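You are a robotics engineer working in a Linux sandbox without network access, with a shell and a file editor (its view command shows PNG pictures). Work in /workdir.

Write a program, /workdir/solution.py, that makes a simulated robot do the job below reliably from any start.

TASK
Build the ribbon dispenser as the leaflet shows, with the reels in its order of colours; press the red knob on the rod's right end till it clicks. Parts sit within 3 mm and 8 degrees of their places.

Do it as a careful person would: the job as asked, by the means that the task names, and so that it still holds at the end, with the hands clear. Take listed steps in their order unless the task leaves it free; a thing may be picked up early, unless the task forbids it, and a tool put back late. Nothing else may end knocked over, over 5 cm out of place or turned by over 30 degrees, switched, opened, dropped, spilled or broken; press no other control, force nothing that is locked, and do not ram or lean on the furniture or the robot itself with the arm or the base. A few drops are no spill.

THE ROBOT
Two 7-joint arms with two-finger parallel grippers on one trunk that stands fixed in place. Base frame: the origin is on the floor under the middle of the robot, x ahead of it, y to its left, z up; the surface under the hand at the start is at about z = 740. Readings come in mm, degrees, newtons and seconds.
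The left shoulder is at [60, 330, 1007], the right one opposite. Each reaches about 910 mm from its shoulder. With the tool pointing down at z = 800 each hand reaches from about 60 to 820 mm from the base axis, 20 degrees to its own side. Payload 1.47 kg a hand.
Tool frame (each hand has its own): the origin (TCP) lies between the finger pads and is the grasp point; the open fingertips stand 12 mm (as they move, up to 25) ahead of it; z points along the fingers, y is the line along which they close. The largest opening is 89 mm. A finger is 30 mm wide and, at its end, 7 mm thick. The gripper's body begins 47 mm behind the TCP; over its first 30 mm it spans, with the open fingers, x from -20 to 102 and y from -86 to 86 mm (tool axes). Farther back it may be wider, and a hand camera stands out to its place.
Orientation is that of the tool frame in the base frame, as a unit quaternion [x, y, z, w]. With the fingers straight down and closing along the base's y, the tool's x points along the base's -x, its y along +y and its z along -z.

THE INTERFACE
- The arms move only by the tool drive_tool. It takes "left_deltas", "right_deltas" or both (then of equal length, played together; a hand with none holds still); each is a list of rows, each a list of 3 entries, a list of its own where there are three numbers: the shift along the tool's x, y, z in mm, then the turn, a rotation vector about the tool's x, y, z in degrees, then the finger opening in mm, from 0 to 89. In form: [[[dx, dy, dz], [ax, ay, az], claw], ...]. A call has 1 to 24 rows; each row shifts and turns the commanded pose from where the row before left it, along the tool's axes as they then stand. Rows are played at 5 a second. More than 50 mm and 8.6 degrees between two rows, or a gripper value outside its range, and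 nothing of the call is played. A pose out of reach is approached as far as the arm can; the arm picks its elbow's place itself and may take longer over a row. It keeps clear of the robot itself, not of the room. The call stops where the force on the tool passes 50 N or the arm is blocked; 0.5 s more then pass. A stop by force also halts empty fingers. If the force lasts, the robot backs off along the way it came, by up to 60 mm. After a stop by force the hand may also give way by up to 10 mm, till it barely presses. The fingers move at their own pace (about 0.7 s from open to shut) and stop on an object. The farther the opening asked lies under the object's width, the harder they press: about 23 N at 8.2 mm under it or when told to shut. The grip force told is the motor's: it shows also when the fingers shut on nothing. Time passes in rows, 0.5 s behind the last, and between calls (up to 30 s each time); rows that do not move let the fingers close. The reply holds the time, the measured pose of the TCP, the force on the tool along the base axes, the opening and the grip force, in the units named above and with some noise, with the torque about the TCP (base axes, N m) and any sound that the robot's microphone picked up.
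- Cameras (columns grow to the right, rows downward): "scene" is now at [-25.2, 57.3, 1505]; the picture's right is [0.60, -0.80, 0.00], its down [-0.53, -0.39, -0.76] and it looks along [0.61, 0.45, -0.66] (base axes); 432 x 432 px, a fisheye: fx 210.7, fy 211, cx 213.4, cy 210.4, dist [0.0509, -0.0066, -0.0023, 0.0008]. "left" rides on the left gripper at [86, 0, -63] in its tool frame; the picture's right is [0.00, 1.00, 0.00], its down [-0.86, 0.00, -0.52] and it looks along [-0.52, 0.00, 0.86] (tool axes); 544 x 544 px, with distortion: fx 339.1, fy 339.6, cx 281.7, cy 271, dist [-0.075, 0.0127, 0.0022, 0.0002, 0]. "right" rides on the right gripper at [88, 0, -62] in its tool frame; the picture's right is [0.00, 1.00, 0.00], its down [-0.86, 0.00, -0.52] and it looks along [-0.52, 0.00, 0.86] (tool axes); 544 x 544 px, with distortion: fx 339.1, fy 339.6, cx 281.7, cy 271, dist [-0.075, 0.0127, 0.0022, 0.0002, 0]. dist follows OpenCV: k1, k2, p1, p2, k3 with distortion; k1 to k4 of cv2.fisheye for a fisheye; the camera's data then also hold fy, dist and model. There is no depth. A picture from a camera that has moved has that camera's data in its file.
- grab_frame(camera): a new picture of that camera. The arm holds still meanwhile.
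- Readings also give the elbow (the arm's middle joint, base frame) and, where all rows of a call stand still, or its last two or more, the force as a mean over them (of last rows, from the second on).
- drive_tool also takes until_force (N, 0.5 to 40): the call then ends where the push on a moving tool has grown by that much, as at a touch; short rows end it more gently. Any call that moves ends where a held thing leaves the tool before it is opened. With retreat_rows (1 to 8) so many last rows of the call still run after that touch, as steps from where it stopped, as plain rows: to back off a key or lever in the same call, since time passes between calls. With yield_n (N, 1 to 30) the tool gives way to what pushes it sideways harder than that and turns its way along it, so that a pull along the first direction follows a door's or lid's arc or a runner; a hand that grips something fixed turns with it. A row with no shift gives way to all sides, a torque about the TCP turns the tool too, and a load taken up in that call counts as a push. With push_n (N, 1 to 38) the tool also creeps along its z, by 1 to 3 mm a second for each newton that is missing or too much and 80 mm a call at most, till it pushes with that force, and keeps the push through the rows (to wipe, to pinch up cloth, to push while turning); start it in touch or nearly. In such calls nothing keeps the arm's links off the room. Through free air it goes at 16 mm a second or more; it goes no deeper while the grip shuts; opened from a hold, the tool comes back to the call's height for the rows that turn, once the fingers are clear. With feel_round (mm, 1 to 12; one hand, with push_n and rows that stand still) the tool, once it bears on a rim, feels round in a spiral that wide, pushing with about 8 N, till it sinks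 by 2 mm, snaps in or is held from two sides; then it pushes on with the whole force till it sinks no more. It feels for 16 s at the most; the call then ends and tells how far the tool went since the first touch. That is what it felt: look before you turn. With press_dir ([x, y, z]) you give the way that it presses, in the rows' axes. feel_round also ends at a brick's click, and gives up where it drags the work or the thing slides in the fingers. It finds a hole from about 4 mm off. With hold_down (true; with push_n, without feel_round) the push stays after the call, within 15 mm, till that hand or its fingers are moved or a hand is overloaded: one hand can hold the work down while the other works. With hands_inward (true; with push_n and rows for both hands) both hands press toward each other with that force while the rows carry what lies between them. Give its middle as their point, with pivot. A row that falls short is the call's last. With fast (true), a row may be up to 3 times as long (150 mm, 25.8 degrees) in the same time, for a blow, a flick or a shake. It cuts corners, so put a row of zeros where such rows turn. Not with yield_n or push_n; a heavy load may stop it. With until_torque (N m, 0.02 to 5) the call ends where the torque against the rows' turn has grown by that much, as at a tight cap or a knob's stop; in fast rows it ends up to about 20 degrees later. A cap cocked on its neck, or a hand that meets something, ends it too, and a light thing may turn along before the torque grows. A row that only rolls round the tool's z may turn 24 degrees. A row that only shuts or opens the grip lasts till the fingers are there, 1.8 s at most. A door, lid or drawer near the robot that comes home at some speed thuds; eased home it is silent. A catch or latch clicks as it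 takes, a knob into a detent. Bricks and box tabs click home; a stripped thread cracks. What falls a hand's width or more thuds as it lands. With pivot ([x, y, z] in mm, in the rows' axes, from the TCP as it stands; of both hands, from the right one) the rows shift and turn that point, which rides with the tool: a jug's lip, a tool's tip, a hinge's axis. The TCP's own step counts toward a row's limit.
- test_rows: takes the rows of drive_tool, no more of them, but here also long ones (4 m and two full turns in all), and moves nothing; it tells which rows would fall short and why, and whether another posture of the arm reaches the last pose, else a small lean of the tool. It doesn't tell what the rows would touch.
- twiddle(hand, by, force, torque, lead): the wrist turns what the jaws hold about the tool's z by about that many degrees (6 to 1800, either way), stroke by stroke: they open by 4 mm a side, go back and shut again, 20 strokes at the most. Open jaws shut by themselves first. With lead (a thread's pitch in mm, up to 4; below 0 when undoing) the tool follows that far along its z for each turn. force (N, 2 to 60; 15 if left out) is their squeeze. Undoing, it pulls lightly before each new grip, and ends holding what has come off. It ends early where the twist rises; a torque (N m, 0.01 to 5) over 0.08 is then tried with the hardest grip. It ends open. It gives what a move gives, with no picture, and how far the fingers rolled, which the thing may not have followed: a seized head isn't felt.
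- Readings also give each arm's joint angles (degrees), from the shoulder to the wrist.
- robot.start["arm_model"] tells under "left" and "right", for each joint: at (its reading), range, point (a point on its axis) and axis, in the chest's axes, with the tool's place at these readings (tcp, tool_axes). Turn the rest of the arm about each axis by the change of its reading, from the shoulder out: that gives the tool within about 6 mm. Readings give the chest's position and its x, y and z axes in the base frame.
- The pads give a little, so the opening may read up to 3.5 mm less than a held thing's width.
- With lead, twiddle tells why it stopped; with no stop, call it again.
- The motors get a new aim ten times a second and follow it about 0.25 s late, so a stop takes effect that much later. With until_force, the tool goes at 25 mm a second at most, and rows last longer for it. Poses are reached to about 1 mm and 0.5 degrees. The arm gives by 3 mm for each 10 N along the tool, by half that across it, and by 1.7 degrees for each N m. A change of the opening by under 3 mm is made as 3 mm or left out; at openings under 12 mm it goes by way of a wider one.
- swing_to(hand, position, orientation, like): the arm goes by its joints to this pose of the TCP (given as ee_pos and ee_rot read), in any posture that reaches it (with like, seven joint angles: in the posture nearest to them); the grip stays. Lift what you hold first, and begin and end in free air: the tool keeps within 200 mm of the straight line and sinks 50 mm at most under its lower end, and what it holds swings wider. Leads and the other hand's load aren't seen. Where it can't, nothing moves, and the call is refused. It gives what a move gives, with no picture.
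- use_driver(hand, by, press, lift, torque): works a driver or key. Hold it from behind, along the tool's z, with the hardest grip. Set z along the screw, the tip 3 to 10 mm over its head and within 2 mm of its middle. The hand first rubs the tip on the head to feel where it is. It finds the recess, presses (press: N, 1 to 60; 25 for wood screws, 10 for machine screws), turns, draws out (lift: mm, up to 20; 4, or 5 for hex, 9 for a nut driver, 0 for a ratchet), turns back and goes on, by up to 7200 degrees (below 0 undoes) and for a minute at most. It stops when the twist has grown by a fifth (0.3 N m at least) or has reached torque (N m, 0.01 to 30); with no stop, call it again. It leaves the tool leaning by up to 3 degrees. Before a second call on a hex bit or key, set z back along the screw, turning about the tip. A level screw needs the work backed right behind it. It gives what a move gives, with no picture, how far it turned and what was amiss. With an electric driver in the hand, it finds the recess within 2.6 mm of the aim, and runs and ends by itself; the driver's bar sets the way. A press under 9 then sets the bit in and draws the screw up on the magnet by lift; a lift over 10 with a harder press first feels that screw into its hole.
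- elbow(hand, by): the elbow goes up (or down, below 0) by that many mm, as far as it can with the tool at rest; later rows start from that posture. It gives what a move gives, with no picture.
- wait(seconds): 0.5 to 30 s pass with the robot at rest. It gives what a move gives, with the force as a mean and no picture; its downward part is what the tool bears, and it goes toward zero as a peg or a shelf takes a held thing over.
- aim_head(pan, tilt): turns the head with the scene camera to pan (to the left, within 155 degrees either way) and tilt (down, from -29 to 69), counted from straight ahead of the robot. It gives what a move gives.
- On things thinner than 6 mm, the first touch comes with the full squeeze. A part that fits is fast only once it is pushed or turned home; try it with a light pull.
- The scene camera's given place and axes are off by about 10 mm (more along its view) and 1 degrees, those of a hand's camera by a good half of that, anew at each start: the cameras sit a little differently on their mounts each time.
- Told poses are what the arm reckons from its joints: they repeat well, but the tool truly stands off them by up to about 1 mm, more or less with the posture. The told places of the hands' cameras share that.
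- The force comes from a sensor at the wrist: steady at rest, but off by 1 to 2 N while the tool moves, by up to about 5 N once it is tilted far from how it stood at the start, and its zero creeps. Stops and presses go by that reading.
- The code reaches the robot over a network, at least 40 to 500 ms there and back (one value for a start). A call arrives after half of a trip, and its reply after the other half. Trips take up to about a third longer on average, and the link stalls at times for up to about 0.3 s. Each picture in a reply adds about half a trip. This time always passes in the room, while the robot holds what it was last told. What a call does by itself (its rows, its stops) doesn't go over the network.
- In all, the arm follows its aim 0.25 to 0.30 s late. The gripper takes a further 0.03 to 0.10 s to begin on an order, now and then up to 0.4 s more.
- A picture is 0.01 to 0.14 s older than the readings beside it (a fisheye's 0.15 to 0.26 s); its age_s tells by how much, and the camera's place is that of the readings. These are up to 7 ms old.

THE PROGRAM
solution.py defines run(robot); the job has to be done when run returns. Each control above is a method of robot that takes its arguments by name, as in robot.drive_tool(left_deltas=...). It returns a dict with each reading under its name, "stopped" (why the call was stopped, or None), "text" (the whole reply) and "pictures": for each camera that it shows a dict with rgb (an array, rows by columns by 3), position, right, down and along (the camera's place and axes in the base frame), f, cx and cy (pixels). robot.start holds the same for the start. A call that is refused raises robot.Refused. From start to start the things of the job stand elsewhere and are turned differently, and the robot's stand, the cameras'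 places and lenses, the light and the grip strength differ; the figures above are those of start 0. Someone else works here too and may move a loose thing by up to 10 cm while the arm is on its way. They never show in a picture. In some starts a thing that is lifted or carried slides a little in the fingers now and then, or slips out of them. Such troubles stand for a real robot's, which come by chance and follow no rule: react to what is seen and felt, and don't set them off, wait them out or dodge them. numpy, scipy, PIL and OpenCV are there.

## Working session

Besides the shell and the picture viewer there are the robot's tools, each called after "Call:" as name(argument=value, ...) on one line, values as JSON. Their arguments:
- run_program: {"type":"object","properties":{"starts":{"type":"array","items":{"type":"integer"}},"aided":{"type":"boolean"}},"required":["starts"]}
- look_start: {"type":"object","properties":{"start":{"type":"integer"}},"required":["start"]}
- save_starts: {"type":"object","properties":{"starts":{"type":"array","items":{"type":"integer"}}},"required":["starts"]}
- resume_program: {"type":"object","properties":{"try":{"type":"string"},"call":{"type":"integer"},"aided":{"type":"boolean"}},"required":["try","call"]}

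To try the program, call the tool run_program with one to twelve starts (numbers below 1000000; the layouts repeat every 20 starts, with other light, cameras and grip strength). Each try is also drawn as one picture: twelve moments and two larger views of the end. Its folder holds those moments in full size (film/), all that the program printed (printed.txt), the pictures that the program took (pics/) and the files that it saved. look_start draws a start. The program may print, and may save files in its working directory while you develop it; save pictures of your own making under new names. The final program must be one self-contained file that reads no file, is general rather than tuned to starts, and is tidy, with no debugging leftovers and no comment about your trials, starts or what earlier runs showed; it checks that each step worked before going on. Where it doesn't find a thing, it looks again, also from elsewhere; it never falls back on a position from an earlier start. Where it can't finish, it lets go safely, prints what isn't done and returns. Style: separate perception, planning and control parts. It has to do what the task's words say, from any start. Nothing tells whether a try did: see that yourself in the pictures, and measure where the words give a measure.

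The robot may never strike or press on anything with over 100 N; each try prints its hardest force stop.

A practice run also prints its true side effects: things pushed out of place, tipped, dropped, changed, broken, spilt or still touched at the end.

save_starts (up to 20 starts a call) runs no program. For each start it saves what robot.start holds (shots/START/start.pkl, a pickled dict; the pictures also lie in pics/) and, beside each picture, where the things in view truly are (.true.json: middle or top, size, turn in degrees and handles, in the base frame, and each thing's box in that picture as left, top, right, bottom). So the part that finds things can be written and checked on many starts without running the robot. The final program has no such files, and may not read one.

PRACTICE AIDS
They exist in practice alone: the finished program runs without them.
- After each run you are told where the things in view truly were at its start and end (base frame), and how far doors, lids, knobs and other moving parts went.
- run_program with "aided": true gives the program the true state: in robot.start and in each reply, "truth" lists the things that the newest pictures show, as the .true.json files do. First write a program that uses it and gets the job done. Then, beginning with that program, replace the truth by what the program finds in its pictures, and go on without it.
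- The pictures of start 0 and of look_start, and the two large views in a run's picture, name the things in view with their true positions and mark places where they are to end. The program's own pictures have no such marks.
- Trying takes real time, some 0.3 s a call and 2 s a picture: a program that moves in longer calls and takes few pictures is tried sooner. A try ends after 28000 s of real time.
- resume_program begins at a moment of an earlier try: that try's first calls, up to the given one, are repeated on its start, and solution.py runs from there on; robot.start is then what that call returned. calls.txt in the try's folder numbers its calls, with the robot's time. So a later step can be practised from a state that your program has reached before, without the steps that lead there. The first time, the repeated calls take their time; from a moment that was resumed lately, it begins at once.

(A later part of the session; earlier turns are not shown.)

```bash
cd /workdir; cat src/c_sight.py
```

```text
# ---------------------------------------------------------------------------
# Perception, first half: pictures, and fitting shapes to their edges
# ---------------------------------------------------------------------------

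HANDS = ("left", "right")
CAMERA_MOUNT = frame([86.5, 0.0, -62.8], [0, 1, 0], [-0.5165, 0.0, 0.8563])
WOOD = (160, 128, 90)


class Link:
    """A pose that a fit may change. It is expected at mean, give or take spread (three shifts, three turns)."""

    def __init__(self, pose=np.eye(4), spread=(0, 0, 0, 0, 0, 0)):
        self.pose, self.mean, self.spread = pose, pose, np.array(spread, float)

    def strayed(self):
        return untwist(inverse(self.mean) @ self.pose)

    def nudge(self, step):
        self.pose = self.pose @ twist(step)


class Lens:
    """How a lens departs from its data: focal length (per cent), centre (pixels), distortion (per cent)."""

    def __init__(self):
        self.error, self.spread = np.zeros(4), np.array([0.3, 1.5, 1.5, 0.1])

    def strayed(self):
        return self.error

    def nudge(self, step):
        self.error = self.error + step


def pose_of(chain):
    return functools.reduce(np.matmul, [link.pose for link in chain])


class Thing:
    """A thing and its pose on its parent, which is another thing or a hand."""

    def __init__(self, kind, parent, pose, spread):
        self.kind, self.shape, self.colour = kind, SHAPES.get(kind), None
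        self.put(parent, pose, spread)

    def put(self, parent, pose, spread):
        self.parent, self.link = parent, Link(pose, spread)

    def chain(self, tools):
        if self.parent in HANDS:
            return tools[self.parent] + [self.link]
        return (self.parent.chain(tools) if self.parent else []) + [self.link]

    def in_hand(self):
        return self.parent in HANDS or self.parent is not None and self.parent.in_hand()

    def pose(self, tools=None):
        return pose_of(self.chain(tools))


def edge_field(image):
    """For each pixel the way of its edge as cosine and sine of twice the angle, scaled by how clear the edge is."""
    smooth = cv2.GaussianBlur(image.astype(np.float32), (0, 0), 0.8)
    gx, gy = (cv2.Sobel(smooth, cv2.CV_32F, *order, scale=0.125) for order in ((1, 0), (0, 1)))
    field = cv2.GaussianBlur(np.dstack([(gx * gx - gy * gy).sum(axis=2), 2 * (gx * gy).sum(axis=2)]), (0, 0), 0.8)
    return field / (np.linalg.norm(field, axis=2, keepdims=True) + 60.0)


def doubled(directions):
    x, y = np.moveaxis(directions, -1, 0)
    return np.stack([x * x - y * y, 2 * x * y], axis=-1)


def pick(image, pixels):
    """The image's values at an array of rows by columns of pixels."""
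    return cv2.remap(image, pixels.astype(np.float32), None, cv2.INTER_LINEAR)


def hsv(rgb):
    return cv2.cvtColor(rgb.astype(np.float32) / 255, cv2.COLOR_RGB2HSV)


def balance(rgb):
    """The picture with its colour cast and exposure evened out by the wood that it shows."""
    hue, saturation, brightness = np.moveaxis(hsv(rgb[::4, ::4]), -1, 0)
    wood = rgb[::4, ::4][(hue > 20) & (hue < 52) & (saturation > 0.22) & (saturation < 0.7) & (brightness > 0.3)]
    gain = np.array(WOOD) / np.median(wood, axis=0) if len(wood) > 300 else 1.0
    return np.clip(cv2.GaussianBlur(rgb, (0, 0), 0.6) * gain, 0, 255).astype(np.uint8)


class View:
    """A picture of a hand's camera, with the chains of links that lead to both tools as they then stood."""

    def __init__(self, picture, hand, mount, lens, tools, openings):
        self.picture, self.hand, self.lens, self.tools, self.openings = picture, hand, lens, tools, openings
        self.chain = tools[hand] + [mount]
        self.rgb = np.ascontiguousarray(picture["rgb"])
        self.light = cv2.GaussianBlur(self.rgb.astype(np.float32) ** 2 / 255, (0, 0), 0.6)
        self.field = edge_field(self.rgb)
        self.balanced = balance(self.rgb)

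    @property
    def eye(self):
        return pose_of(self.chain)[:3, 3]

    def moved(self, tools, openings):
        """This view as it would be with the hands at other poses; good only for asking what it shows."""
        view = copy.copy(self)
        view.tools, view.openings = {hand: [Link(pose)] for hand, pose in tools.items()}, openings
        view.chain = view.tools[self.hand] + self.chain[-1:]
        return view

    def project(self, points, lens_step=0.0):
        data, error = self.picture, self.lens.error + lens_step
        k1, k2, p1, p2, k3 = data["dist"]
        x, y, z = np.moveaxis(carry(inverse(pose_of(self.chain)), points), -1, 0)
        x, y = x / np.maximum(z, 1e-3), y / np.maximum(z, 1e-3)
        rr = np.minimum(x * x + y * y, 4.0)
        radial = 1 + rr * (k1 + error[3] / 100 + rr * (k2 + rr * k3))
        u = x * radial + 2 * p1 * x * y + p2 * (rr + 2 * x * x)
        v = y * radial + p1 * (rr + 2 * y * y) + 2 * p2 * x * y
        zoom = 1 + error[0] / 100
        pixels = np.stack([u * data["f"] * zoom + data["cx"] + error[1],
                           v * data["fy"] * zoom + data["cy"] + error[2]], axis=-1)
        return np.where(rr[..., None] < 4.0, pixels, -100.0)

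    def shows(self, points, things=(), hands=HANDS):
        """Which points lie in the picture, with none of these things and hands before them."""
        pixels, eye = self.project(points), self.eye
        seen = np.all((pixels > 4) & (pixels < np.array(self.rgb.shape[1::-1]) - 5), axis=1)
        for hand in hands:
            boxes = hand_boxes(self.openings[hand])
            for box in boxes[:-2] if hand == self.hand else boxes:
                seen[seen] = ~box.at(pose_of(self.tools[hand]), 0.7).hides(points[seen], eye)
        for thing in things:
            back = inverse(thing.pose(self.tools))
            seen[seen] = ~thing.shape.hides(carry(back, points[seen]), carry(back, eye))
        return seen

    def colours(self, points):
        """Hue (degrees), saturation and brightness (0 to 1) where the points appear."""
        return hsv(pick(self.balanced, self.project(points).reshape(-1, 1, 2)))[:, 0]

    def flatten(self, points):
        """The picture laid on a grid of points, and where on it something is seen."""
        coarse = points[::3, ::3]
        seen = self.shows(coarse.reshape(-1, 3)).reshape(coarse.shape[:2]).astype(np.uint8)
        seen = cv2.resize(cv2.erode(seen, np.ones((3, 3))), points.shape[1::-1], interpolation=cv2.INTER_NEAREST)
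        return pick(self.balanced, self.project(points)), seen > 0


class Trace:
    """The edge points of a thing that a view ought to show."""

    def __init__(self, view, thing, others):
        self.view, self.thing, self.chain = view, thing, thing.chain(view.tools)
        pose = pose_of(self.chain)
        points, tangents = thing.shape.edges(carry(inverse(pose), view.eye))
        if thing.kind == "fingers":
            seen = view.shows(carry(pose, points), hands=()) & (thing.parent == view.hand)
        else:
            seen = view.shows(carry(pose, points), {thing, *others})
        self.points, self.tangents = points[seen], tangents[seen]
        self.trust = np.ones(len(self.points))

    def project(self, poses=None):
        """The points in the base frame and in the picture, and the edges' normals there."""
        poses = pose_of(self.chain) if poses is None else poses
        turned = np.swapaxes(poses[..., :3, :3], -1, -2)
        points = self.points @ turned + poses[..., None, :3, 3]
        pixels = self.view.project(points)
        along = unit(self.view.project(points + 0.2 * self.tangents @ turned) - pixels)
        return points, pixels, along[..., ::-1] * [-1, 1]

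    def measure(self, reach):
        """How far the picture's edges lie off the points along the normals, and how clear they are."""
        _, pixels, normals = self.project()
        steps = np.arange(-reach - 1, reach + 1.01, 0.5)
        line = pixels[:, None] + steps[None, :, None] * normals[:, None]
        along = (normals[:, ::-1] * [1, -1])[:, None]
        light = np.mean([pick(self.view.light, line + side * along) for side in (-1.2, 0, 1.2)], axis=0)
        slope = np.linalg.norm(light[:, 2:] - light[:, :-2], axis=2)
        shade = np.sqrt(255 * np.maximum(light, 0))
        contrast = np.linalg.norm(shade[:, 2:] - shade[:, :-2], axis=2)
        peak = (slope[:, 1:-1] >= slope[:, :-2]) & (slope[:, 1:-1] > slope[:, 2:])
        merit = peak * slope[:, 1:-1] * np.exp(-2 * (steps[2:-2] / reach) ** 2)
        row, best = np.arange(len(pixels)), merit.argmax(axis=1) + 1
        before, top, after = slope[row, best - 1], slope[row, best], slope[row, best + 1]
        offset = steps[best + 1] + 0.25 * (before - after) / np.minimum(before - 2 * top + after, -1e-6)
        clear = np.clip((contrast[row, best] - 3) / 12, 0, 1) * peak.any(axis=1)
        return np.clip(offset, -reach, reach), clear * self.trust

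    def support(self, poses=None):
        """How much edge of the right way the picture has under each point."""
        _, pixels, normals = self.project(poses)
        field = pick(self.view.field, pixels.reshape(-1, len(self.points), 2)).reshape(pixels.shape)
        return (field * doubled(normals)).sum(axis=-1)

    def jacobian(self, columns, width):
        points, pixels, normals = self.project()

        def rate(moved):
            return ((moved - pixels) * normals).sum(axis=1) / 0.1

        pull = np.column_stack([rate(self.view.project(points + 0.1 * axis)) for axis in np.eye(3)])
        rows = np.zeros((len(points), width))
        for chain, sign in ((self.chain, 1), (self.view.chain, -1)):
            for depth, link in enumerate(chain):
                if link in columns:
                    pose = pose_of(chain[:depth + 1])
                    local = pull @ pose[:3, :3]
                    lever = np.radians(np.cross(carry(inverse(pose), points), local))
                    rows[:, columns[link]] += sign * np.hstack([local, lever])
        if self.view.lens in columns:
            rows[:, columns[self.view.lens]] = np.column_stack(
                [rate(self.view.project(points, 0.1 * axis)) for axis in np.eye(4)])
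        return rows


def traces_of(views, things, others):
    """The traces of the things in the views. Edges that run close beside others are hardly trusted."""
    found = []
    for view in views:
        traces = [trace for trace in (Trace(view, thing, others) for thing in things) if len(trace.points) > 2]
        if not traces:
            continue
        _, pixels, normals = (np.vstack(column) for column in zip(*(trace.project() for trace in traces)))
        a, b = cKDTree(pixels).query_pairs(5, output_type="ndarray").T
        across = np.abs(((pixels[a] - pixels[b]) * normals[a]).sum(axis=1))
        crowded = (np.abs((normals[a] * normals[b]).sum(axis=1)) > 0.95) & (across > 0.7) & (across < 3)
        trust = np.ones(len(pixels))
        trust[np.r_[a[crowded], b[crowded]]] = 0.1
        for trace, share in zip(traces, np.split(trust, np.cumsum([len(trace.points) for trace in traces]))):
            trace.trust = share
        found += traces
    return found


def fit(traces, free, reaches):
    """Changes the free links and lenses till the traces lie on the pictures' edges, seeking ever nearer."""
    if not traces:
        return
    free = list(dict.fromkeys(free))
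    ends = np.cumsum([len(item.spread) for item in free])
    columns = {item: slice(end - len(item.spread), end) for item, end in zip(free, ends)}
    stiffness = 1 / np.maximum(np.concatenate([item.spread for item in free]), 1e-4) ** 2
    for reach in reaches:
        offset, clear = (np.concatenate(column) for column in zip(*(trace.measure(reach) for trace in traces)))
        rows = np.vstack([trace.jacobian(columns, ends[-1]) for trace in traces])
        strayed = np.concatenate([item.strayed() for item in free])
        step = np.zeros(ends[-1])
        for scale in reach / np.array([2.0, 3.0, 4.0, 4.0]):
            weighted = rows.T * (clear / (1 + ((offset - rows @ step) / scale) ** 2) ** 2)
            step = np.linalg.solve(weighted @ rows + np.diag(stiffness), weighted @ offset - stiffness * strayed)
        for item in free:
            item.nudge(step[columns[item]])


def sweep(traces, link, spans, steps):
    """Sets the link to the pose on a grid about it (six spans and steps) where the traces have most support."""
    axes = [np.arange(-int(span / step), int(span / step) + 1) * step for span, step in zip(spans, steps)]
    sixes = np.array(list(itertools.product(*axes)), float)
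    moves = np.tile(np.eye(4), (len(sixes), 1, 1))
    moves[:, :3, :3], moves[:, :3, 3] = Rotation.from_rotvec(sixes[:, 3:], degrees=True).as_matrix(), sixes[:, :3]
    support = -0.01 * np.linalg.norm(sixes / np.maximum(spans, 1e-6), axis=1)
    total = sum(len(trace.points) for trace in traces)
    for trace in traces:
        few = copy.copy(trace)
        stride = max(1, total // 250)
        few.points, few.tangents = trace.points[::stride], trace.tangents[::stride]
        if link in trace.chain:
            pivot = pose_of(trace.chain[:trace.chain.index(link) + 1])
            poses = pivot @ moves @ inverse(pivot) @ pose_of(trace.chain)
        else:
            pivot = pose_of(trace.view.chain)
            poses = pivot @ np.linalg.inv(moves) @ inverse(pivot) @ pose_of(trace.chain)
        support += few.support(poses).sum(axis=1) * stride / total
    link.nudge(sixes[support.argmax()])


def agreement(traces):
    """The share of the traces' points that lie on an edge of the picture."""
    hits = total = 0.0
    for trace in traces:
        offset, clear = trace.measure(2.5)
        hits += (np.minimum(clear * 2, trace.trust) * (np.abs(offset) < 0.8) * (trace.support() > 0.1)).sum()
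        total += trace.trust.sum()
    return hits / (total + 10)
```

```bash
cd /workdir; cat src/d_scene.py
```

```text
# ---------------------------------------------------------------------------
# Perception, second half: finding the things and keeping track of them
# ---------------------------------------------------------------------------

CELL = 2.0                      # the mesh of maps of the table
LEAFLET_SLOPE = 60.0
ON_TABLE = (20, 20, 0, 0, 0, 10)
IN_SEAT = {"reel": (2, 0.7, 0.4, 0, 1.5, 2), "divider": (0.5, 0.5, 0.3, 0.5, 1.5, 1),
           "cheek": (0.5, 0.5, 0.3, 0.5, 1.5, 1), "rod": (5, 0.7, 0.5, 0, 0.4, 0.5),
           "knob": (2, 1, 0.5, 0, 2, 4), "bar": (5, 0.7, 0.5, 0, 0.4, 0.5)}
HALF_TURN = turn(z=180)
COLOURS = ("red", "orange", "yellow", "green", "teal", "blue", "purple")
HUE_BORDERS = (10, 37, 80, 160, 202, 270, 330)
LEAST_AGREEMENT = {"board": 0.4, "cheek": 0.33, "divider": 0.33, "reel": 0.25, "rod": 0.18, "knob": 0.2, "bar": 0.25}


def is_brown(colour):
    hue, saturation, brightness = np.moveaxis(colour, -1, 0)
    return ((hue < 27) | (hue > 350)) & (saturation > 0.25) & (saturation < 0.75) & (brightness < 0.46)


def is_pale(colour):
    return (colour[..., 1] < 0.25) & (colour[..., 2] > 0.3)


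def is_vivid(colour):
    return (colour[..., 1] > 0.66) & (colour[..., 2] > 0.18)


def colour_index(hue):
    return np.searchsorted(HUE_BORDERS, hue) % len(COLOURS)


def has_colour(colour, name):
    """Wood is near to orange and yellow in hue, so these have to be the more saturated."""
    least = 0.68 if name in ("orange", "yellow") else 0.45
    return (colour_index(colour[..., 0]) == COLOURS.index(name)) & (colour[..., 1] > least) & (colour[..., 2] > 0.12)


FEATURES = {
    "edges": edge_field,
    "brown": lambda image: is_brown(hsv(image))[..., None],
    "white": lambda image: is_pale(hsv(image))[..., None] - 0.5,
    "parts": lambda image: (is_vivid(hsv(image)) | is_pale(hsv(image)))[..., None],
}


def patch(x0, x1, y0, y1, weight):
    """Rows of x, y and value, which fill a rectangle and sum to the weight."""
    points = Box([x0, y0, 0], [x1, y1, 0]).lattice(1.0)
    points[:, 2] = weight / len(points)
    return points


def surround(x, y, weight, width=14.0):
    return np.vstack([patch(-x, x, y, y + width, weight * 0.35), patch(-x, x, -y - width, -y, weight * 0.35),
                      patch(x, x + width, -y, y, weight * 0.15), patch(-x - width, -x, -y, y, weight * 0.15)])


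def stencil(kind, seats):
    """How a board or holder with parts at these places looks from above: layers of height, feature and rows."""
    shape = SHAPES[kind]
    x, y, _ = shape.hull.high
    if kind == "board":
        top = shape.points[:, 2] == BOARD_TOP
        layers = [(BOARD_TOP, "edges", np.hstack([shape.points[top, :2], shape.tangents[top, :2] * 2 / top.sum()]))]
    else:
        layers = [(8.0, "brown", np.vstack([patch(-x, x, -y, y, 1), surround(x + 4, y + 4, -1)]))]
    spots = [(carry(pose, SHAPES[part].middle * [1, 0, 1]), SHAPES[part].hull.high)
             for part, pose in seats if part not in ("rod", "bar")]
    if spots:
        rows = [patch(at[0] - size[0], at[0] + size[0], at[1] - size[1] * 0.7, at[1] + size[1] * 0.7, 1 / len(spots))
                for at, size in spots]
        layers.append((spots[0][0][2] + 5, "parts", np.vstack(rows + [surround(x + 10, y + 20, -1)])))
    return layers


LEAFLET_STENCIL = [(0.0, "white", np.vstack([patch(-208, 208, 1, 11, 1), patch(-208, 208, -13, -1, -1),
                                             patch(-232, -214, 1, 11, -0.1), patch(214, 232, 1, 11, -0.1)]))]


def scan(views, table, layers, yaws, count, apart_by=30.0):
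    """The best places on the table for a stencil, as pairs of score and pose."""
    x, y = np.meshgrid(np.arange(130, 930, CELL), np.arange(-560, 900, CELL))
    reach = int(max(np.linalg.norm(rows[:, :2], axis=1).max() for _, _, rows in layers) / CELL) + 2
    maps = []
    for height, feature, _ in layers:
        grid = np.dstack([x, y, np.full(x.shape, table + height)])
        flats = [view.flatten(grid) for view in views]
        mean = sum(FEATURES[feature](image) * seen[..., None] for image, seen in flats)
        mean = mean / np.maximum(sum(seen * 1.0 for _, seen in flats), 1)[..., None]
        maps.append(np.pad(mean.astype(np.float32), ((reach, reach), (reach, reach), (0, 0))))
    best, best_yaw = np.full(x.shape, -np.inf), np.zeros(x.shape)
    for yaw in yaws:
        spin, score = turn(z=yaw)[:2, :2].T, 0.0
        for (_, feature, rows), seen in zip(layers, maps):
            values = rows[:, 2:]
            if feature == "edges":
                values = -doubled(unit(values @ spin)) * np.linalg.norm(values, axis=1, keepdims=True)
            cells = np.round(rows[:, :2] @ spin / CELL).astype(int) + reach
            template = np.zeros((2 * reach + 1, 2 * reach + 1, values.shape[1]), np.float32)
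            np.add.at(template, (cells[:, 1], cells[:, 0]), values)
            score = score + cv2.matchTemplate(seen, template, cv2.TM_CCORR)
        best_yaw[score > best] = yaw
        best = np.maximum(best, score)
    found = []
    for _ in range(count):
        cell = np.unravel_index(best.argmax(), best.shape)
        found.append((best[cell], shift(x[cell], y[cell]) @ turn(z=best_yaw[cell])))
        best[np.hypot(x - x[cell], y - y[cell]) < apart_by] = -np.inf
    return found


class Scene:
    """What the robot knows of its cameras, the table and the things on it."""

    def __init__(self):
        self.mounts = {hand: Link(CAMERA_MOUNT, (8, 8, 10, 0.6, 0.6, 0.6)) for hand in HANDS}
        self.lenses = {hand: Lens() for hand in HANDS}
        self.fingers = [Thing("fingers", hand, np.eye(4), (0.05, 0.05, 0.2, 0, 0, 0)) for hand in HANDS]
        self.table = Thing("table", None, shift(z=740.0), (0, 0, 8, 0, 0, 0))
        self.things, self.leaflets = [], []

    @property
    def height(self):
        return self.table.pose()[2, 3]

    def all_of(self, *kinds):
        return [thing for thing in self.things if thing.kind in kinds]

    def the(self, kind):
        return next(iter(self.all_of(kind)), None)

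    def load(self, carrier):
        return [thing for thing in self.things if thing.parent is carrier]

    def settle(self, views, things, reaches=((5, 3), (2, 2)), also=()):
        """Fits the things to the views and tells for each how well it agrees with them."""
        slack = [link for view in views for chain in view.tools.values() for link in chain[1:]]
        for stage in reaches:
            traces = traces_of(views, things, self.things)
            fit(traces, [thing.link for thing in things] + slack + list(also), stage)
        return {thing: agreement([trace for trace in traces if trace.thing is thing]) for thing in things}

    def best_views(self, views, thing, count):
        """The views that show most of a thing, near ones first."""
        def worth(view):
            points = carry(thing.pose(view.tools), thing.shape.core)
            return view.shows(points).mean() ** 3 / np.linalg.norm(points[0] - view.eye)

        return sorted(views, key=worth, reverse=True)[:count]

    def core_colours(self, views, thing):
        others = [other for other in self.things if other is not thing]
        found = [np.zeros((0, 3))]
        for view in views:
            points = carry(thing.pose(view.tools), thing.shape.core)
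            seen = view.shows(points, others)
            if seen.any():
                found.append(view.colours(points[seen]))
        return np.vstack(found)

    # The cameras

    def sight_cameras(self, views):
        """Finds roughly how each camera sits on its hand, from the open fingers."""
        for fingers in self.fingers:
            own, mount = [view for view in views if view.hand == fingers.parent], self.mounts[fingers.parent]
            sweep(traces_of(own[:2], [fingers], []), mount, (21, 21, 28, 0, 0, 0), (1.5, 1.5, 2.5, 1, 1, 1))
            fit(traces_of(own, [fingers], []), [mount], (5, 4, 3, 2))

    def calibrate(self, views):
        """Fits cameras, table and things to all views at once."""
        cameras = [*self.mounts.values(), *self.lenses.values(), self.table.link]
        self.settle(views, self.things + self.fingers, ((8, 6, 5, 4), (4, 4, 3, 3)), cameras)
        self.tell_ends(views)
        sharp = [thing for thing in self.things if thing.kind not in SEATS]
        holders = [holder.link for holder in self.all_of(*SEATS)]
        return self.settle(views, sharp + self.fingers, ((3, 3, 2, 2, 2),), cameras + holders)

    # The board and the holders

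    def find(self, views, kind):
        """Finds the board or a holder, with what it carries. Tells whether it is there."""
        carrier = self.the(kind)
        new = carrier is None
        if new:
            carrier = Thing(kind, self.table, np.eye(4), ON_TABLE)
            self.things += [carrier] + [Thing(kinds[0], carrier, pose, IN_SEAT[kinds[0]])
                                        for kinds, pose in SEATS.get(kind, [])]
        load, before = self.load(carrier), carrier.link
        layers = stencil(kind, [(part.kind, part.link.mean) for part in load])
        yaws = np.arange(0, 180 if new and kind != "board" else 360, 4.0)
        tries = []
        for score, pose in scan(views, self.height, layers, yaws, 3):
            if score < 0.3 or tries and score < 0.7 * tries[0][2]:
                break
            for flip in (np.eye(4), shift(y=2 * SLOT_Y) @ HALF_TURN) if kind == "board" else (np.eye(4),):
                carrier.put(self.table, pose @ flip, ON_TABLE)
                tries.append((self.home_in(self.best_views(views, carrier, 3), carrier), carrier.link, score))
        share, carrier.link, _ = max(tries, key=lambda entry: entry[0] + entry[2], default=(0, before, 0))
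        if share < 0.25:
            carrier.link = before
            if new:
                self.things = [thing for thing in self.things if thing not in [carrier] + load]
            return False
        if new:
            self.tell_parts(self.best_views(views, carrier, 4), carrier)
        return True

    def home_in(self, views, carrier, span=9.0):
        """Brings a roughly known carrier and its load on to the edges. Tells the agreement."""
        shares = []
        group = [carrier] + self.load(carrier)
        sweep(traces_of(views, group, self.things), carrier.link, (span, span, 0, 0, 0, 4), (1.5, 1.5, 1, 1, 1, 1))
        for view in views:
            start = carrier.link.pose
            traces = traces_of([view], group, self.things)
            fit(traces, [carrier.link], (6, 4, 3, 2))
            shares.append((agreement(traces), carrier.link.pose))
            carrier.link.pose = start
        share, carrier.link.pose = max(shares, key=lambda entry: entry[0])
        return share

    def tell_parts(self, views, holder):
        """Finds out by their colours which kind of part each seat holds, and where the cheeks' arms are."""
        def share(part, test):
            return test(self.core_colours(views, part)).sum()

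        for part in self.load(holder):
            if part.kind == "divider" and share(part, is_vivid) > share(part, is_pale):
                part.kind, part.shape = "cheek", SHAPES["cheek"]
                self.choose_way(part, lambda: share(part, is_vivid))
            elif part.kind == "bar":
                self.choose_way(holder, lambda: share(part, is_pale))

    @staticmethod
    def choose_way(thing, merit):
        """Turns a thing round if that has more merit."""
        links = [Link(pose, thing.link.spread) for pose in (thing.link.pose, thing.link.pose @ HALF_TURN)]
        merits = []
        for thing.link in links:
            merits.append(merit())
        thing.link = links[int(np.argmax(merits))]

    def tell_ends(self, views):
        """Finds out at which end the rod has its head, and as far as can be seen the knob its bore."""
        rod, knob = self.the("rod"), self.the("knob")

        def merit(part):
            sweep(traces_of(views, [part], self.things), part.link, (12, 0, 0, 0, 0, 0), (1, 1, 1, 1, 1, 1))
            return self.settle(views, [part])[part]

        self.choose_way(rod, lambda: merit(rod))
        self.choose_way(knob, lambda: merit(knob))

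    def shows_bore(self, view, knob):
        """Whether the knob's face that is turned to the camera has the bore in it."""
        pose = knob.pose(view.tools)
        x = KNOB_HALF * np.sign(carry(inverse(pose), view.eye)[0])
        middle = view.colours(carry(pose, np.vstack([circle(x, radius)[::6] for radius in (1.5, 3, 4.5)])))[:, 2]
        rim = view.colours(carry(pose, circle(x, 6.7)[::6]))[:, 2]
        return np.percentile(middle, 20) / np.median(rim) < 0.8

    def learn_colours(self, views):
        for part in self.all_of("reel", "cheek", "knob"):
            colours = self.core_colours(views, part)
            hues = colours[is_vivid(colours), 0]
            if len(hues):
                part.colour = COLOURS[np.bincount(colour_index(hues)).argmax()]

    # Keeping track

    def confirms(self, views, part, share):
        """Whether a fitted part has both the edges and the colour that it should have."""
        colours = self.core_colours(views, part)
        if len(colours) > 20 and part.colour is not None and has_colour(colours, part.colour).mean() < 0.25:
            return False
        if len(colours) > 20 and part.kind in ("divider", "bar") and (colours[:, 1] < 0.33).mean() < 0.4:
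            return False
        return share > LEAST_AGREEMENT[part.kind]

    def follow(self, views, carrier):
        """Fits a carrier and its load anew, if they are still near where they were. Tells whether they are."""
        group = [carrier] + self.load(carrier)
        before = [thing.link.pose for thing in group]
        for span in (0.0, 15.0):
            carrier.put(self.table, before[0], ON_TABLE)
            if span:
                self.home_in(views, carrier, span)
            fit(traces_of(views, group, self.things), [carrier.link], (6, 4))
            self.settle(views, group, ((3, 2, 2),))
            if agreement(traces_of(views, group, self.things)) > 0.45:
                return True
            for thing, pose in zip(group, before):
                thing.link.pose = pose
        return False

    def sees(self, views, part):
        """Fits a part closely. Tells whether it is there."""
        before = part.link.pose
        if self.confirms(views, part, self.settle(views, [part], ((5, 4, 3), (2, 2)))[part]):
            return True
        part.link.pose = before
        return False

    def gauge(self, views, part):
        """Measures how a part sits between the fingers, where it may have slid. Tells whether that worked."""
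        before = part.link.pose
        loose = part.link.spread > 1.5
        for span in (3.0, 12.0):
            part.put(part.parent, before, part.link.spread)
            spans, steps = loose * np.array([span] * 3 + [span * 1.5] * 3), np.array([1.0] * 3 + [1.5] * 3)
            if part.shape.hull.high[0] > 50:
                spans[3:], steps[3:] = spans[3:] / 3, steps[3:] / 3
            sweep(traces_of(views, [part], self.things), part.link, spans, steps * (1 if span < 5 else 1.5))
            part.link.mean = part.link.pose
            share = self.settle(views, [part], ((4, 3), (2, 2)))[part]
            if self.confirms(views, part, share - (0.2 if span < 5 else 0)):
                return True
        part.link.pose = before
        return False

    def bare(self, views):
        """A test that tells of points on the table whether some view shows bare wood there."""
        def test(points):
            wood = np.zeros(len(points), bool)
            for view in views:
                hue, saturation, brightness = view.colours(points).T
                wood |= (view.shows(points) & (np.abs(hue - 33) < 8) & (np.abs(saturation - 0.48) < 0.17)
                         & (brightness > 0.25))
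            return wood

        return test

    # The leaflets

    def find_leaflets(self, views):
        """Finds the sheets that lean at the back by their lower edges."""
        found = scan(views, self.height, LEAFLET_STENCIL, np.arange(-120, -59, 1.0), 2, apart_by=400.0)
        self.leaflets = [self.table.pose() @ pose @ turn(x=LEAFLET_SLOPE) for score, pose in found if score > 0.06]

    def read_order(self, views):
        """The reels from left to right, as a leaflet's last panel shows them from above; None if none is read."""
        reels = self.all_of("reel")
        x, y = np.meshgrid(np.arange(65.0, 215.0), np.arange(20.0, 85.0))
        readings = []
        for leaflet, view in itertools.product(self.leaflets, views):
            image, seen = view.flatten(carry(leaflet, np.dstack([x, y, np.zeros(x.shape)])))
            spots = []
            for reel in reels:
                cover = cv2.blur((has_colour(hsv(image), reel.colour) & seen) * 1.0, (9, 25))
                best = cover >= cover.max() - 0.05
                spots.append((np.median(x[best]), cover.max()))
            places, covers = np.array(spots).T
            gaps = np.diff(np.sort(places))
            if covers.min() > 0.5 and np.ptp(gaps) < 0.4 * gaps.mean():
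                readings.append((covers.min(), np.argsort(places)))
        return [reels[i] for i in max(readings, key=lambda entry: entry[0])[1]] if readings else None
```

```bash
cd /workdir; cat src/e_planning.py
```

```text
# ---------------------------------------------------------------------------
# Planning: grasps, vantages, routes, and a site for the board
# ---------------------------------------------------------------------------

OPEN = 89.0
SHOULDER = {"left": np.array([60.0, 330.0, 1007.0]), "right": np.array([60.0, -330.0, 1007.0])}
SIDE = {"left": 1.0, "right": -1.0}
OTHER = {"left": "right", "right": "left"}
UPPER_ARM, FOREARM = 298.0, 354.0
FINGERS_DOWN = turn(y=180)
FACING = -90.0                  # the board's yaw when its front is turned to the robot


def pointing(yaw, lean=0.0):
    """The tool pointing down, its camera on the side opposite to the yaw; a lean lifts the camera."""
    return turn(z=yaw) @ turn(y=lean) @ FINGERS_DOWN


def looking_at(point, distance, yaw, pitch):
    """The tool's pose for its camera to look at a point, toward the yaw and pitched from straight down."""
    tool = pointing(yaw, 31.1 - pitch)
    camera = tool @ CAMERA_MOUNT
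    return shift(*(np.asarray(point) - distance * camera[:3, 2] - camera[:3, 3])) @ tool


def raised(pose, height):
    return shift(z=height) @ pose


def backed(tool, distance):
    return tool @ shift(z=-distance)


def heading(tool):
    _, _, z, w = Rotation.from_matrix(tool[:3, :3] @ FINGERS_DOWN[:3, :3]).as_quat()
    return wrap(2 * np.degrees(np.arctan2(z, w)))


def bearing(hand, tool):
    offset = tool[:3, 3] - SHOULDER[hand]
    return np.degrees(np.arctan2(offset[1], offset[0]))


def winding(hand, tool):
    """About how far the last joint is turned from one of its stops; the other is at 360."""
    return (SIDE[hand] * (heading(tool) - bearing(hand, tool))) % 360.0


def wrist(hand, tool):
    flange = carry(tool, [0, 0, -247])
    inward = SHOULDER[hand] - flange
    return flange + 76 * unit(inward - (inward @ tool[:3, 2]) * tool[:3, 2])


def high_elbow(hand, tool):
    """Where the elbow is when it is held as high as it can be."""
    end = wrist(hand, tool)
    span = min(np.linalg.norm(end - SHOULDER[hand]), UPPER_ARM + FOREARM - 1)
    along = unit(end - SHOULDER[hand])
    run = (span ** 2 + UPPER_ARM ** 2 - FOREARM ** 2) / (2 * span)
    return SHOULDER[hand] + run * along + np.sqrt(max(UPPER_ARM ** 2 - run ** 2, 0)) * unit(UP - along[2] * along)


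def forearm(hand, tool):
    end = wrist(hand, tool)
    return Box([-52, -52, -50], [52, 52, FOREARM], frame(end, UP, high_elbow(hand, tool) - end))


def strain(hand, tool):
    """A cost for poses near the end of the arm's reach or of the last joint's travel."""
    stretch = np.linalg.norm(wrist(hand, tool) - SHOULDER[hand])
    return (max(stretch - 595, 0) / 10) ** 2 + (max(abs(winding(hand, tool) - 180) - 135, 0) / 7) ** 2


def track(hand, start, wound, goals, step=40.0):
    """The poses, one for each row, that lead through the goals. The tool turns the way that its last joint allows."""
    poses = []
    for goal in goals:
        rewound = winding(hand, goal)
        if abs(wrap(rewound - wound)) < 20:
            rewound = wound + wrap(rewound - wound)
        yaw, spin = heading(start), SIDE[hand] * (rewound - wound) + bearing(hand, goal) - bearing(hand, start)
        first = turn(z=-yaw) @ shift(*-start[:3, 3]) @ start
        last = turn(z=-yaw - spin) @ shift(*-goal[:3, 3]) @ goal
        move = goal[:3, 3] - start[:3, 3]
        count = int(np.ceil(max(np.linalg.norm(move) / step, (abs(spin) + apart(first, last)[1]) / 8, 1)))
        for share in np.arange(1, count + 1) / count:
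            poses.append(shift(*(start[:3, 3] + share * move)) @ turn(z=yaw + spin * share) @ blend(first, last, share))
        poses.append(poses[-1])
        start, wound = goal, rewound
    return poses


@functools.lru_cache(maxsize=64)
def hand_skin(opening):
    return np.vstack([box.skin(5.0 if i < 4 else 14.0) for i, box in enumerate(hand_boxes(opening))])


class Grip:
    """How a kind of thing is held: the opening before, its width, the opening after, the tool's poses on it,
    the turns of the thing that make no difference, how it may slide in the fingers, and its weight."""

    def __init__(self, opening, width, release, holds, ways, play, weight=0.2):
        self.opening, self.width, self.release = opening, width, release
        self.holds, self.ways, self.play, self.weight = holds, ways, play, weight


def rolls(angles, flips=(0,)):
    return [(abs(angle) / 15, turn(z=flip) @ turn(x=angle)) for flip in flips for angle in angles]


def holds(point, pasts, width, yaws, leans):
    """Poses of the tool whose fingertips go past a point by some distance, each with a cost; the deeper the better."""
    return [(abs(lean) / 12 + (max(pasts) - past) / 3,
             backed(shift(*point) @ pointing(yaw, lean), fingertip(width) - past))
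            for past in pasts for yaw in yaws for lean in leans]


PLATE_PLAY = (0.15, 3, 3, 5, 0.4, 0.4)
PLATE_LEANS = (0, 12, 24, -12, -24)
GRIPS = {
    "board": Grip(58, 44, 58, holds((0, SLOT_Y, 15), (0,), 44, (0, 180), (0,)), rolls((0,)),
                  (3, 0.2, 1, 0.5, 3, 0.5), 3.0),
    "cheek": Grip(24, 6, 18, holds((0, 0, 42), (12,), 6, (-90, 90), PLATE_LEANS), rolls((0,)), PLATE_PLAY),
    "divider": Grip(24, 6, 18, holds((0, 0, 42), (12,), 6, (-90,), PLATE_LEANS), rolls((0,), (0, 180)), PLATE_PLAY),
    "reel": Grip(70, 56, 66, holds((0, 0, 0), (17, 11, 7), 56, (0,), (0, 10, 20, -10)), rolls((0, 10, -10), (0, 180)),
                 (3, 0.2, 3, 0, 5, 0.7), 1.0),
    "rod": Grip(36, 22, 36, holds((ROD_NECK - 1.5 - FINGER_HALF, 0, 0), (14, 11, 8), 22, (0,), (0,)),
                rolls((0, 15, -15, 30, -30)), (3, 1.2, 5, 0, 3, 0.7)),
    "knob": Grip(29, 22, 36, holds((1.5 + FINGER_HALF - KNOB_HALF, 0, 0), (9, 6), 22, (180,), (0,)),
                 rolls((0, 7, -7, 15, -15)), (3, 0.2, 3, 0, 5, 1)),
    "bar": Grip(22, 8, 13, holds((0, 0, 0), (4.5,), 8, (0,), (0,)), rolls((0, 15, -15), (0, 180)),
                (3, 0.2, 3, 0, 3, 0.5)),
}
BAR_WAYS = [(0.0, turn(x=35) @ turn(z=flip)) for flip in (0, 180)]      # the hand leans away from the reels


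def places():
    """Where the parts belong on the board: the slots and the bays from left to right, then rod, knob and bar."""
    return ([shift(PITCH * (i - 2.5), SLOT_Y, SLOT_FLOOR) for i in range(6)],
            [shift(PITCH * (i - 2), SLOT_Y, AXLE_Z) for i in range(5)],
            shift(-CHEEK_FACE - 1 - ROD_NECK, SLOT_Y, AXLE_Z), shift(CHEEK_FACE + KNOB_HALF + 1, SLOT_Y, AXLE_Z),
            shift(0, BAR_Y, BAR_Z))


SLOTS, BAYS, ROD_PLACE, KNOB_PLACE, BAR_PLACE = places()


class Planner:
    """Chooses poses and ways that keep clear of what the scene holds. The stance tells how the hands stand."""

    def __init__(self, scene, stance):
        self.scene, self.stance = scene, stance

    def held_by(self, hand):
        return next((thing for thing in self.scene.things if thing.parent == hand), None)

    def fixtures(self, without=()):
        """Boxes about the table, the leaflets and all that is not in a hand."""
        boxes = [Box([-2000, -2000, -50], [2000, 2000, 0], self.scene.table.pose())]
        boxes += [Box([-214, -50, -90], [214, 310, 2], pose) for pose in self.scene.leaflets]
        for thing in self.scene.things:
            if thing not in without and not thing.in_hand():
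                boxes += [box.at(thing.pose()) for box in thing.shape.boxes]
        return boxes

    def arm_boxes(self, hand):
        tool, held = self.stance.aim[hand], self.held_by(hand)
        boxes = [box.at(tool, 6.0) for box in hand_boxes(self.stance.width(hand))] + [forearm(hand, tool)]
        return boxes + ([box.at(tool @ held.link.pose) for box in held.shape.boxes] if held else [])

    def body(self, opening, held=None):
        """Points on a hand and on what it holds, in the tool frame."""
        points = hand_skin(round(opening))
        return np.vstack([points, carry(held.link.pose, held.shape.skin)]) if held else points

    @staticmethod
    def gaps(hand, tool, body, boxes):
        """How far a hand at this pose, with its forearm, stays from each box; far counts as 40."""
        points = np.vstack([carry(tool, body), forearm(hand, tool).centreline()])
        radii = np.r_[np.zeros(len(body)), np.full(len(points) - len(body), 55.0)]
        gaps = np.full(len(boxes), 40.0)
        rough = points[::12]
        for i, box in enumerate(boxes):
            if box.gap(rough).min() < 130:
                gaps[i] = min((box.gap(points) - radii).min(), 40.0)
        return gaps

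    def cost(self, hand, tool, opening, boxes, wish=8.0):
        gap = self.gaps(hand, tool, self.body(opening), boxes).min()
        return strain(hand, tool) + 8 * (max(wish - gap, 0) / wish) ** 2 + (40 - 5 * gap if gap < 0.3 else 0)

    def best_way(self, hand, pose, ways, hold, opening, without):
        """The cost, and the turn of the thing at this pose, with which a hold on it suits the hand best."""
        boxes = self.fixtures(without)
        options = []
        for price, way in ways:
            tool = pose @ way @ hold
            options.append((price + self.cost(hand, tool, opening, boxes)
                            + 0.5 * self.cost(hand, raised(tool, 60), opening, boxes), way))
        return min(options, key=lambda option: option[0])

    def place_way(self, hand, part, place, hold):
        grip = GRIPS[part.kind]
        ways, without = grip.ways, [part]
        if part.kind == "bar":
            ways, without = BAR_WAYS, [part] + self.scene.all_of("reel")
        return self.best_way(hand, self.scene.the("board").pose() @ place, ways, hold, grip.release, without)

    def grasp(self, hand, part, place):
        """The cost, the turn of the part and the hold on it that suit both taking and placing it."""
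        grip = GRIPS[part.kind]
        best = (np.inf, None, None)
        for price, hold in sorted(grip.holds, key=lambda option: option[0]):
            if price < best[0]:
                cost, way = self.best_way(hand, part.pose(), grip.ways, hold, grip.opening, [part])
                cost += price + self.place_way(hand, part, place, hold)[0]
                best = min(best, (cost, way, hold), key=lambda option: option[0])
        return best

    def route(self, hand, goal, opening):
        """The poses of a clear way to the goal, and by how much it falls short of being clear."""
        start, wound, held = self.stance.aim[hand], self.stance.wound(hand), self.held_by(hand)
        body = self.body(self.stance.width(hand), held)
        if not held and abs(opening - self.stance.width(hand)) > 3:
            body = np.vstack([body, self.body(opening)])
        fixtures, arm = self.fixtures(), self.arm_boxes(OTHER[hand])
        boxes = fixtures + arm
        room, step = (24.0, 25.0) if held else (13.0, 40.0)
        wanted = np.minimum(np.minimum(self.gaps(hand, start, body, boxes), room) - 1, np.r_[
            self.gaps(hand, goal, body, fixtures) - 1, np.full(len(arm), 5.0)])
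        if (self.gaps(hand, goal, body, boxes) < wanted).any():
            return [], np.inf
        best = ([], np.inf)
        for vias in self.detours(hand, start, goal):
            poses, short = track(hand, start, wound, vias + [goal], step), 0.0
            for gaps in self.gaps_along(hand, [start] + poses, body, boxes):
                short = max(short, (wanted - gaps).max())
                if short >= best[1]:
                    break
            best = min(best, (poses, short), key=lambda option: option[1])
            if short <= 0:
                break
        return best

    def gaps_along(self, hand, poses, body, boxes):
        """The gaps at the poses, and between them where something is near."""
        before = self.gaps(hand, poses[0], body, boxes)
        for a, b in zip(poses, poses[1:]):
            after = self.gaps(hand, b, body, boxes)
            yield after
            if before.min() + after.min() < 60 and sum(apart(a, b)) > 8:
                yield from (self.gaps(hand, blend(a, b, share), body, boxes) for share in (0.5, 0.25, 0.75))
            before = after

    @staticmethod
    def detours(hand, start, goal):
        """Lists of poses to pass, the shortest ways first."""
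        yield []
        top = max(start[2, 3], goal[2, 3])
        for rise, back, out in sorted(itertools.product((0, 18, 40, 75, 130), (0, 40, 90), (0, 90)), key=sum):
            over = [raised(pose, top + rise - pose[2, 3]) for pose in (start, goal)]
            aside = [shift(-back, SIDE[hand] * out) @ pose for pose in over] if back or out else []
            yield over[:1] + aside + over[1:]

    @staticmethod
    def standoff(part, tool, opening):
        """How far back from this pose the fingertips are clear of a part."""
        depth = carry(inverse(tool) @ part.pose(), part.shape.skin)[:, 2].min()
        return max(fingertip(opening) - depth, 0.0) + 6

    def rest(self, hand):
        """A pose high at the hand's own side, with the last joint wound much as it is."""
        tool = shift(370, SIDE[hand] * 420, self.scene.height + 240)
        wound = np.clip(self.stance.wound(hand), 60, 300)
        return tool @ pointing(bearing(hand, tool) + SIDE[hand] * wound)

    def vantages(self, hand, sample, points, wishes):
        """Poses for a hand to see the points, the best first, of wishes that give cost, distance, yaw and pitch."""
        boxes = self.fixtures() + self.arm_boxes(OTHER[hand])
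        wishes, priced, given = sorted(wishes, reverse=True), [], []
        while wishes or priced:
            if wishes and not (priced and priced[-1][0] <= wishes[-1][0]):
                price, *where = wishes.pop()
                tool = looking_at(points.mean(axis=0), *where)
                view = sample.moved({hand: tool, OTHER[hand]: self.stance.aim[OTHER[hand]]},
                                    {hand: OPEN, OTHER[hand]: self.stance.width(OTHER[hand])})
                price += self.cost(hand, tool, OPEN, boxes, wish=25.0)
                price += 12 * (1 - view.shows(points, self.scene.things).mean())
                priced = sorted(priced + [(price, tool)], key=lambda option: -option[0])
                continue
            tool = priced.pop()[1]
            if all(sum(apart(tool, other)) > 45 for other in given):
                given.append(tool)
                yield tool

    def site(self, bare):
        """The pose on the table at which the board is best built on; its present one if that will do."""
        board = self.scene.the("board")
        here = board.pose()
        boxes = self.fixtures([board] + self.scene.load(board))[1:]
        leaflets = boxes[:len(self.scene.leaflets)]
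        footprint = Box([-92, -45, 0], [92, 45, 0]).lattice(15.0)
        axle = shift(0, SLOT_Y, AXLE_Z + 14)

        def cost(pose):
            gap = min(box.gap(carry(pose, board.shape.skin)).min() for box in boxes)
            total = (max(18 - gap, 0) / 4) ** 2 + (100 if gap < 4 else 0) + (wrap(yaw_of(pose) - FACING) / 18) ** 2
            total += strain("right", pose @ SLOTS[0] @ shift(z=110) @ pointing(-90, 12))
            total += strain("left", pose @ BAYS[-1] @ shift(z=70) @ pointing(0, -5))
            for hand, x, yaw in (("left", -275, 0), ("left", -98, 0), ("right", 125, 180)):
                total += self.cost(hand, pose @ axle @ shift(x) @ pointing(yaw), 36, leaflets, wish=20.0)
            return total

        if cost(here) < 3:
            return here
        sites = [shift(x, y) @ shift(*here[:3, 3]) @ turn(z=FACING + yaw)
                 for x in range(-60, 61, 15) for y in range(-60, 61, 20) for yaw in range(-24, 25, 8)]
        sites = [pose for pose in sites if min(box.gap(carry(pose, footprint)).min() for box in boxes) > 4]
        ranked = sorted(((cost(pose) + apart(pose, here)[0] / 60 + 1.5, pose) for pose in sites), key=lambda o: o[0])
        for price, pose in ranked:
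            if price > cost(here):
                break
            spots = carry(pose, footprint)
            if (bare(spots) | (board.shape.hull.at(here).gap(spots) < 12)).mean() > 0.93:
                return pose
        return here
```

```bash
cd /workdir; cat src/f_control.py
```

```text
# ---------------------------------------------------------------------------
# Control: driving the arms
# ---------------------------------------------------------------------------

class Slipped(Exception):
    """What a hand held is no longer between its fingers."""

    def __init__(self, hand):
        super().__init__(f"something slipped from the {hand} hand")
        self.hand = hand


class Arms:
    """Drives the hands by poses in the base frame, and keeps count of what they were last told."""

    def __init__(self, robot):
        self.robot, self.reading = robot, robot.start
        self.aim = {hand: self.pose(hand) for hand in HANDS}
        self.claw = {hand: self.width(hand) for hand in HANDS}
        self.holding = {}       # for each hand that holds something, how wide that is
        self.snaps = 0          # how many snaps and clicks have been heard

    def pose(self, hand):
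        pose = shift(*self.reading[hand + "_ee_pos"])
        pose[:3, :3] = Rotation.from_quat(self.reading[hand + "_ee_rot"]).as_matrix()
        return pose

    def width(self, hand):
        return float(self.reading[hand + "_gripper_width"])

    def force(self, hand):
        return np.array(self.reading.get(hand + "_mean force", self.reading[hand + "_force"]), float)

    def wound(self, hand):
        """The winding of the pose aimed at, on the side of the stops where the last joint is."""
        wound, joint = winding(hand, self.aim[hand]), self.reading[hand + "_joint angles"][6] + 180
        return wound + 360 * np.round((joint - wound) / 360)

    def rows(self, hand, leg):
        steps = [untwist(inverse(a) @ b) for a, b in zip(leg, leg[1:])]
        return {hand + "_deltas": [[step[:3].tolist(), step[3:].tolist(), float(self.claw[hand])] for step in steps]}

    def can_play(self, hand, poses):
        """Asks the robot whether the poses are in reach."""
        leg = [self.aim[hand]] + poses[::-int(np.ceil(len(poses) / 24))][::-1]
        return "fall short" not in self.robot.test_rows(**self.rows(hand, leg))["text"]

    def raise_elbow(self, hand):
        """Brings an elbow that has strayed to one side back to the top."""
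        top, elbow = high_elbow(hand, self.aim[hand]), np.array(self.reading[hand + "_elbow"])
        if np.linalg.norm(top - elbow) > 70:
            self.reading = self.robot.elbow(hand=hand, by=float(top[2] - elbow[2] + 10))
            self.check_holds()

    def drive(self, legs, **options):
        """One call, in which each hand that is named goes from pose to pose."""
        for hand, leg in legs.items():
            options.update(self.rows(hand, leg))
            self.aim[hand] = leg[-1]
        self.reading = self.robot.drive_tool(**options)
        heard = [line for line in self.reading["text"].lower().splitlines() if "heard" in line]
        self.snaps += any("snap" in line or "click" in line for line in heard)
        for hand in HANDS:
            if hand not in legs and self.reading["stopped"] and apart(self.aim[hand], self.pose(hand))[0] > 1.2:
                self.aim[hand] = self.pose(hand)

    def play(self, hand, poses, **options):
        """Plays the poses as rows, and lets the readings correct the aim. Returns what was amiss, or None."""
        for first in range(0, len(poses), 24):
            leg = [self.aim[hand]] + poses[first:first + 24]
            self.drive({hand: leg}, **options)
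            if self.reading["stopped"]:
                passed = [blend(a, b, share) for a, b in zip(leg, leg[1:]) for share in np.linspace(0, 1, 21)]
                self.aim[hand] = min(passed, key=lambda pose: sum(apart(pose, self.pose(hand))))
                break
        self.check_holds()
        distance, angle = apart(self.aim[hand], self.pose(hand))
        if np.linalg.norm(self.force(hand)) > 7:
            return self.reading["stopped"] or "the hand bears on something"
        if distance > 4 or angle > 2:
            self.aim[hand] = self.pose(hand)
            return self.reading["stopped"] or "the pose is out of reach"
        self.aim[hand] = blend(self.aim[hand], self.pose(hand), 0.7)
        return self.reading["stopped"]

    def check_holds(self):
        for hand, width in self.holding.items():
            if self.width(hand) < width - 3.5:
                del self.holding[hand]
                raise Slipped(hand)

    def glide(self, hand, goals, step=25.0, **options):
        """Goes straight through the goals."""
        return self.play(hand, track(hand, self.aim[hand], self.wound(hand), goals, step), **options)

    def feel(self, hand, *goals, force=4.0, step=5.0):
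        """Goes slowly through the goals, till the hand meets something."""
        return self.glide(hand, goals, step, until_force=force)

    def squeeze(self):
        """Presses the hands toward each other, ever harder till something snaps, and parts them again."""
        snaps, between = self.snaps, self.pose("left")[:3, 3] - self.pose("right")[:3, 3]
        for force in (10, 15, 20, 25, 30, 36):
            self.drive({hand: [self.aim[hand]] * 7 for hand in HANDS}, push_n=force, hands_inward=True,
                       pivot=(between / 2 @ self.pose("right")[:3, :3]).tolist())
            if self.snaps > snaps:
                break
        spans = np.r_[np.linspace(0, 0.7 * force + 8, 9), 0.7 * force + 8]
        self.drive({hand: [shift(*SIDE[hand] * span * unit(between)) @ self.aim[hand] for span in spans]
                    for hand in HANDS})
        self.aim = {hand: self.pose(hand) for hand in HANDS}

    def trim(self, hand, goal, back, within=0.35, point=(0, 0, 0)):
        """Lines a point of the tool up with the goal, each time coming from the side that back points to."""
        for _ in range(4):
            miss = carry(goal, point) - carry(self.pose(hand), point)
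            if np.linalg.norm(np.cross(miss, unit(back))) < within and apart(goal, self.pose(hand))[1] < within + 0.2:
                return
            if self.play(hand, [shift(*back) @ goal, goal]):
                return

    def wiggle(self, hand, way, steps):
        """Moves by some steps along the way, swaying a little so that nothing that is drawn out stays jammed."""
        start = self.aim[hand]
        sway = [0.5, 0.5, -0.5, -0.5] * steps
        poses = [shift(*way * (i + 1) / steps) @ start @ shift(sway[i], sway[i]) for i in range(steps)]
        return self.play(hand, poses + [shift(*way) @ start] * 4)

    def set_claw(self, hand, opening):
        self.claw[hand] = opening
        self.holding.pop(hand, None)
        self.play(hand, [self.aim[hand]] * 3)

    def grip(self, hand, width):
        """Shuts the fingers. Tells whether they hold something of this width."""
        self.set_claw(hand, 0)
        if -4 < self.width(hand) - width < 2.5:
            self.holding[hand] = self.width(hand)
        return hand in self.holding

    def picture(self, hand):
        return self.robot.grab_frame(camera=hand)["pictures"][hand]
```

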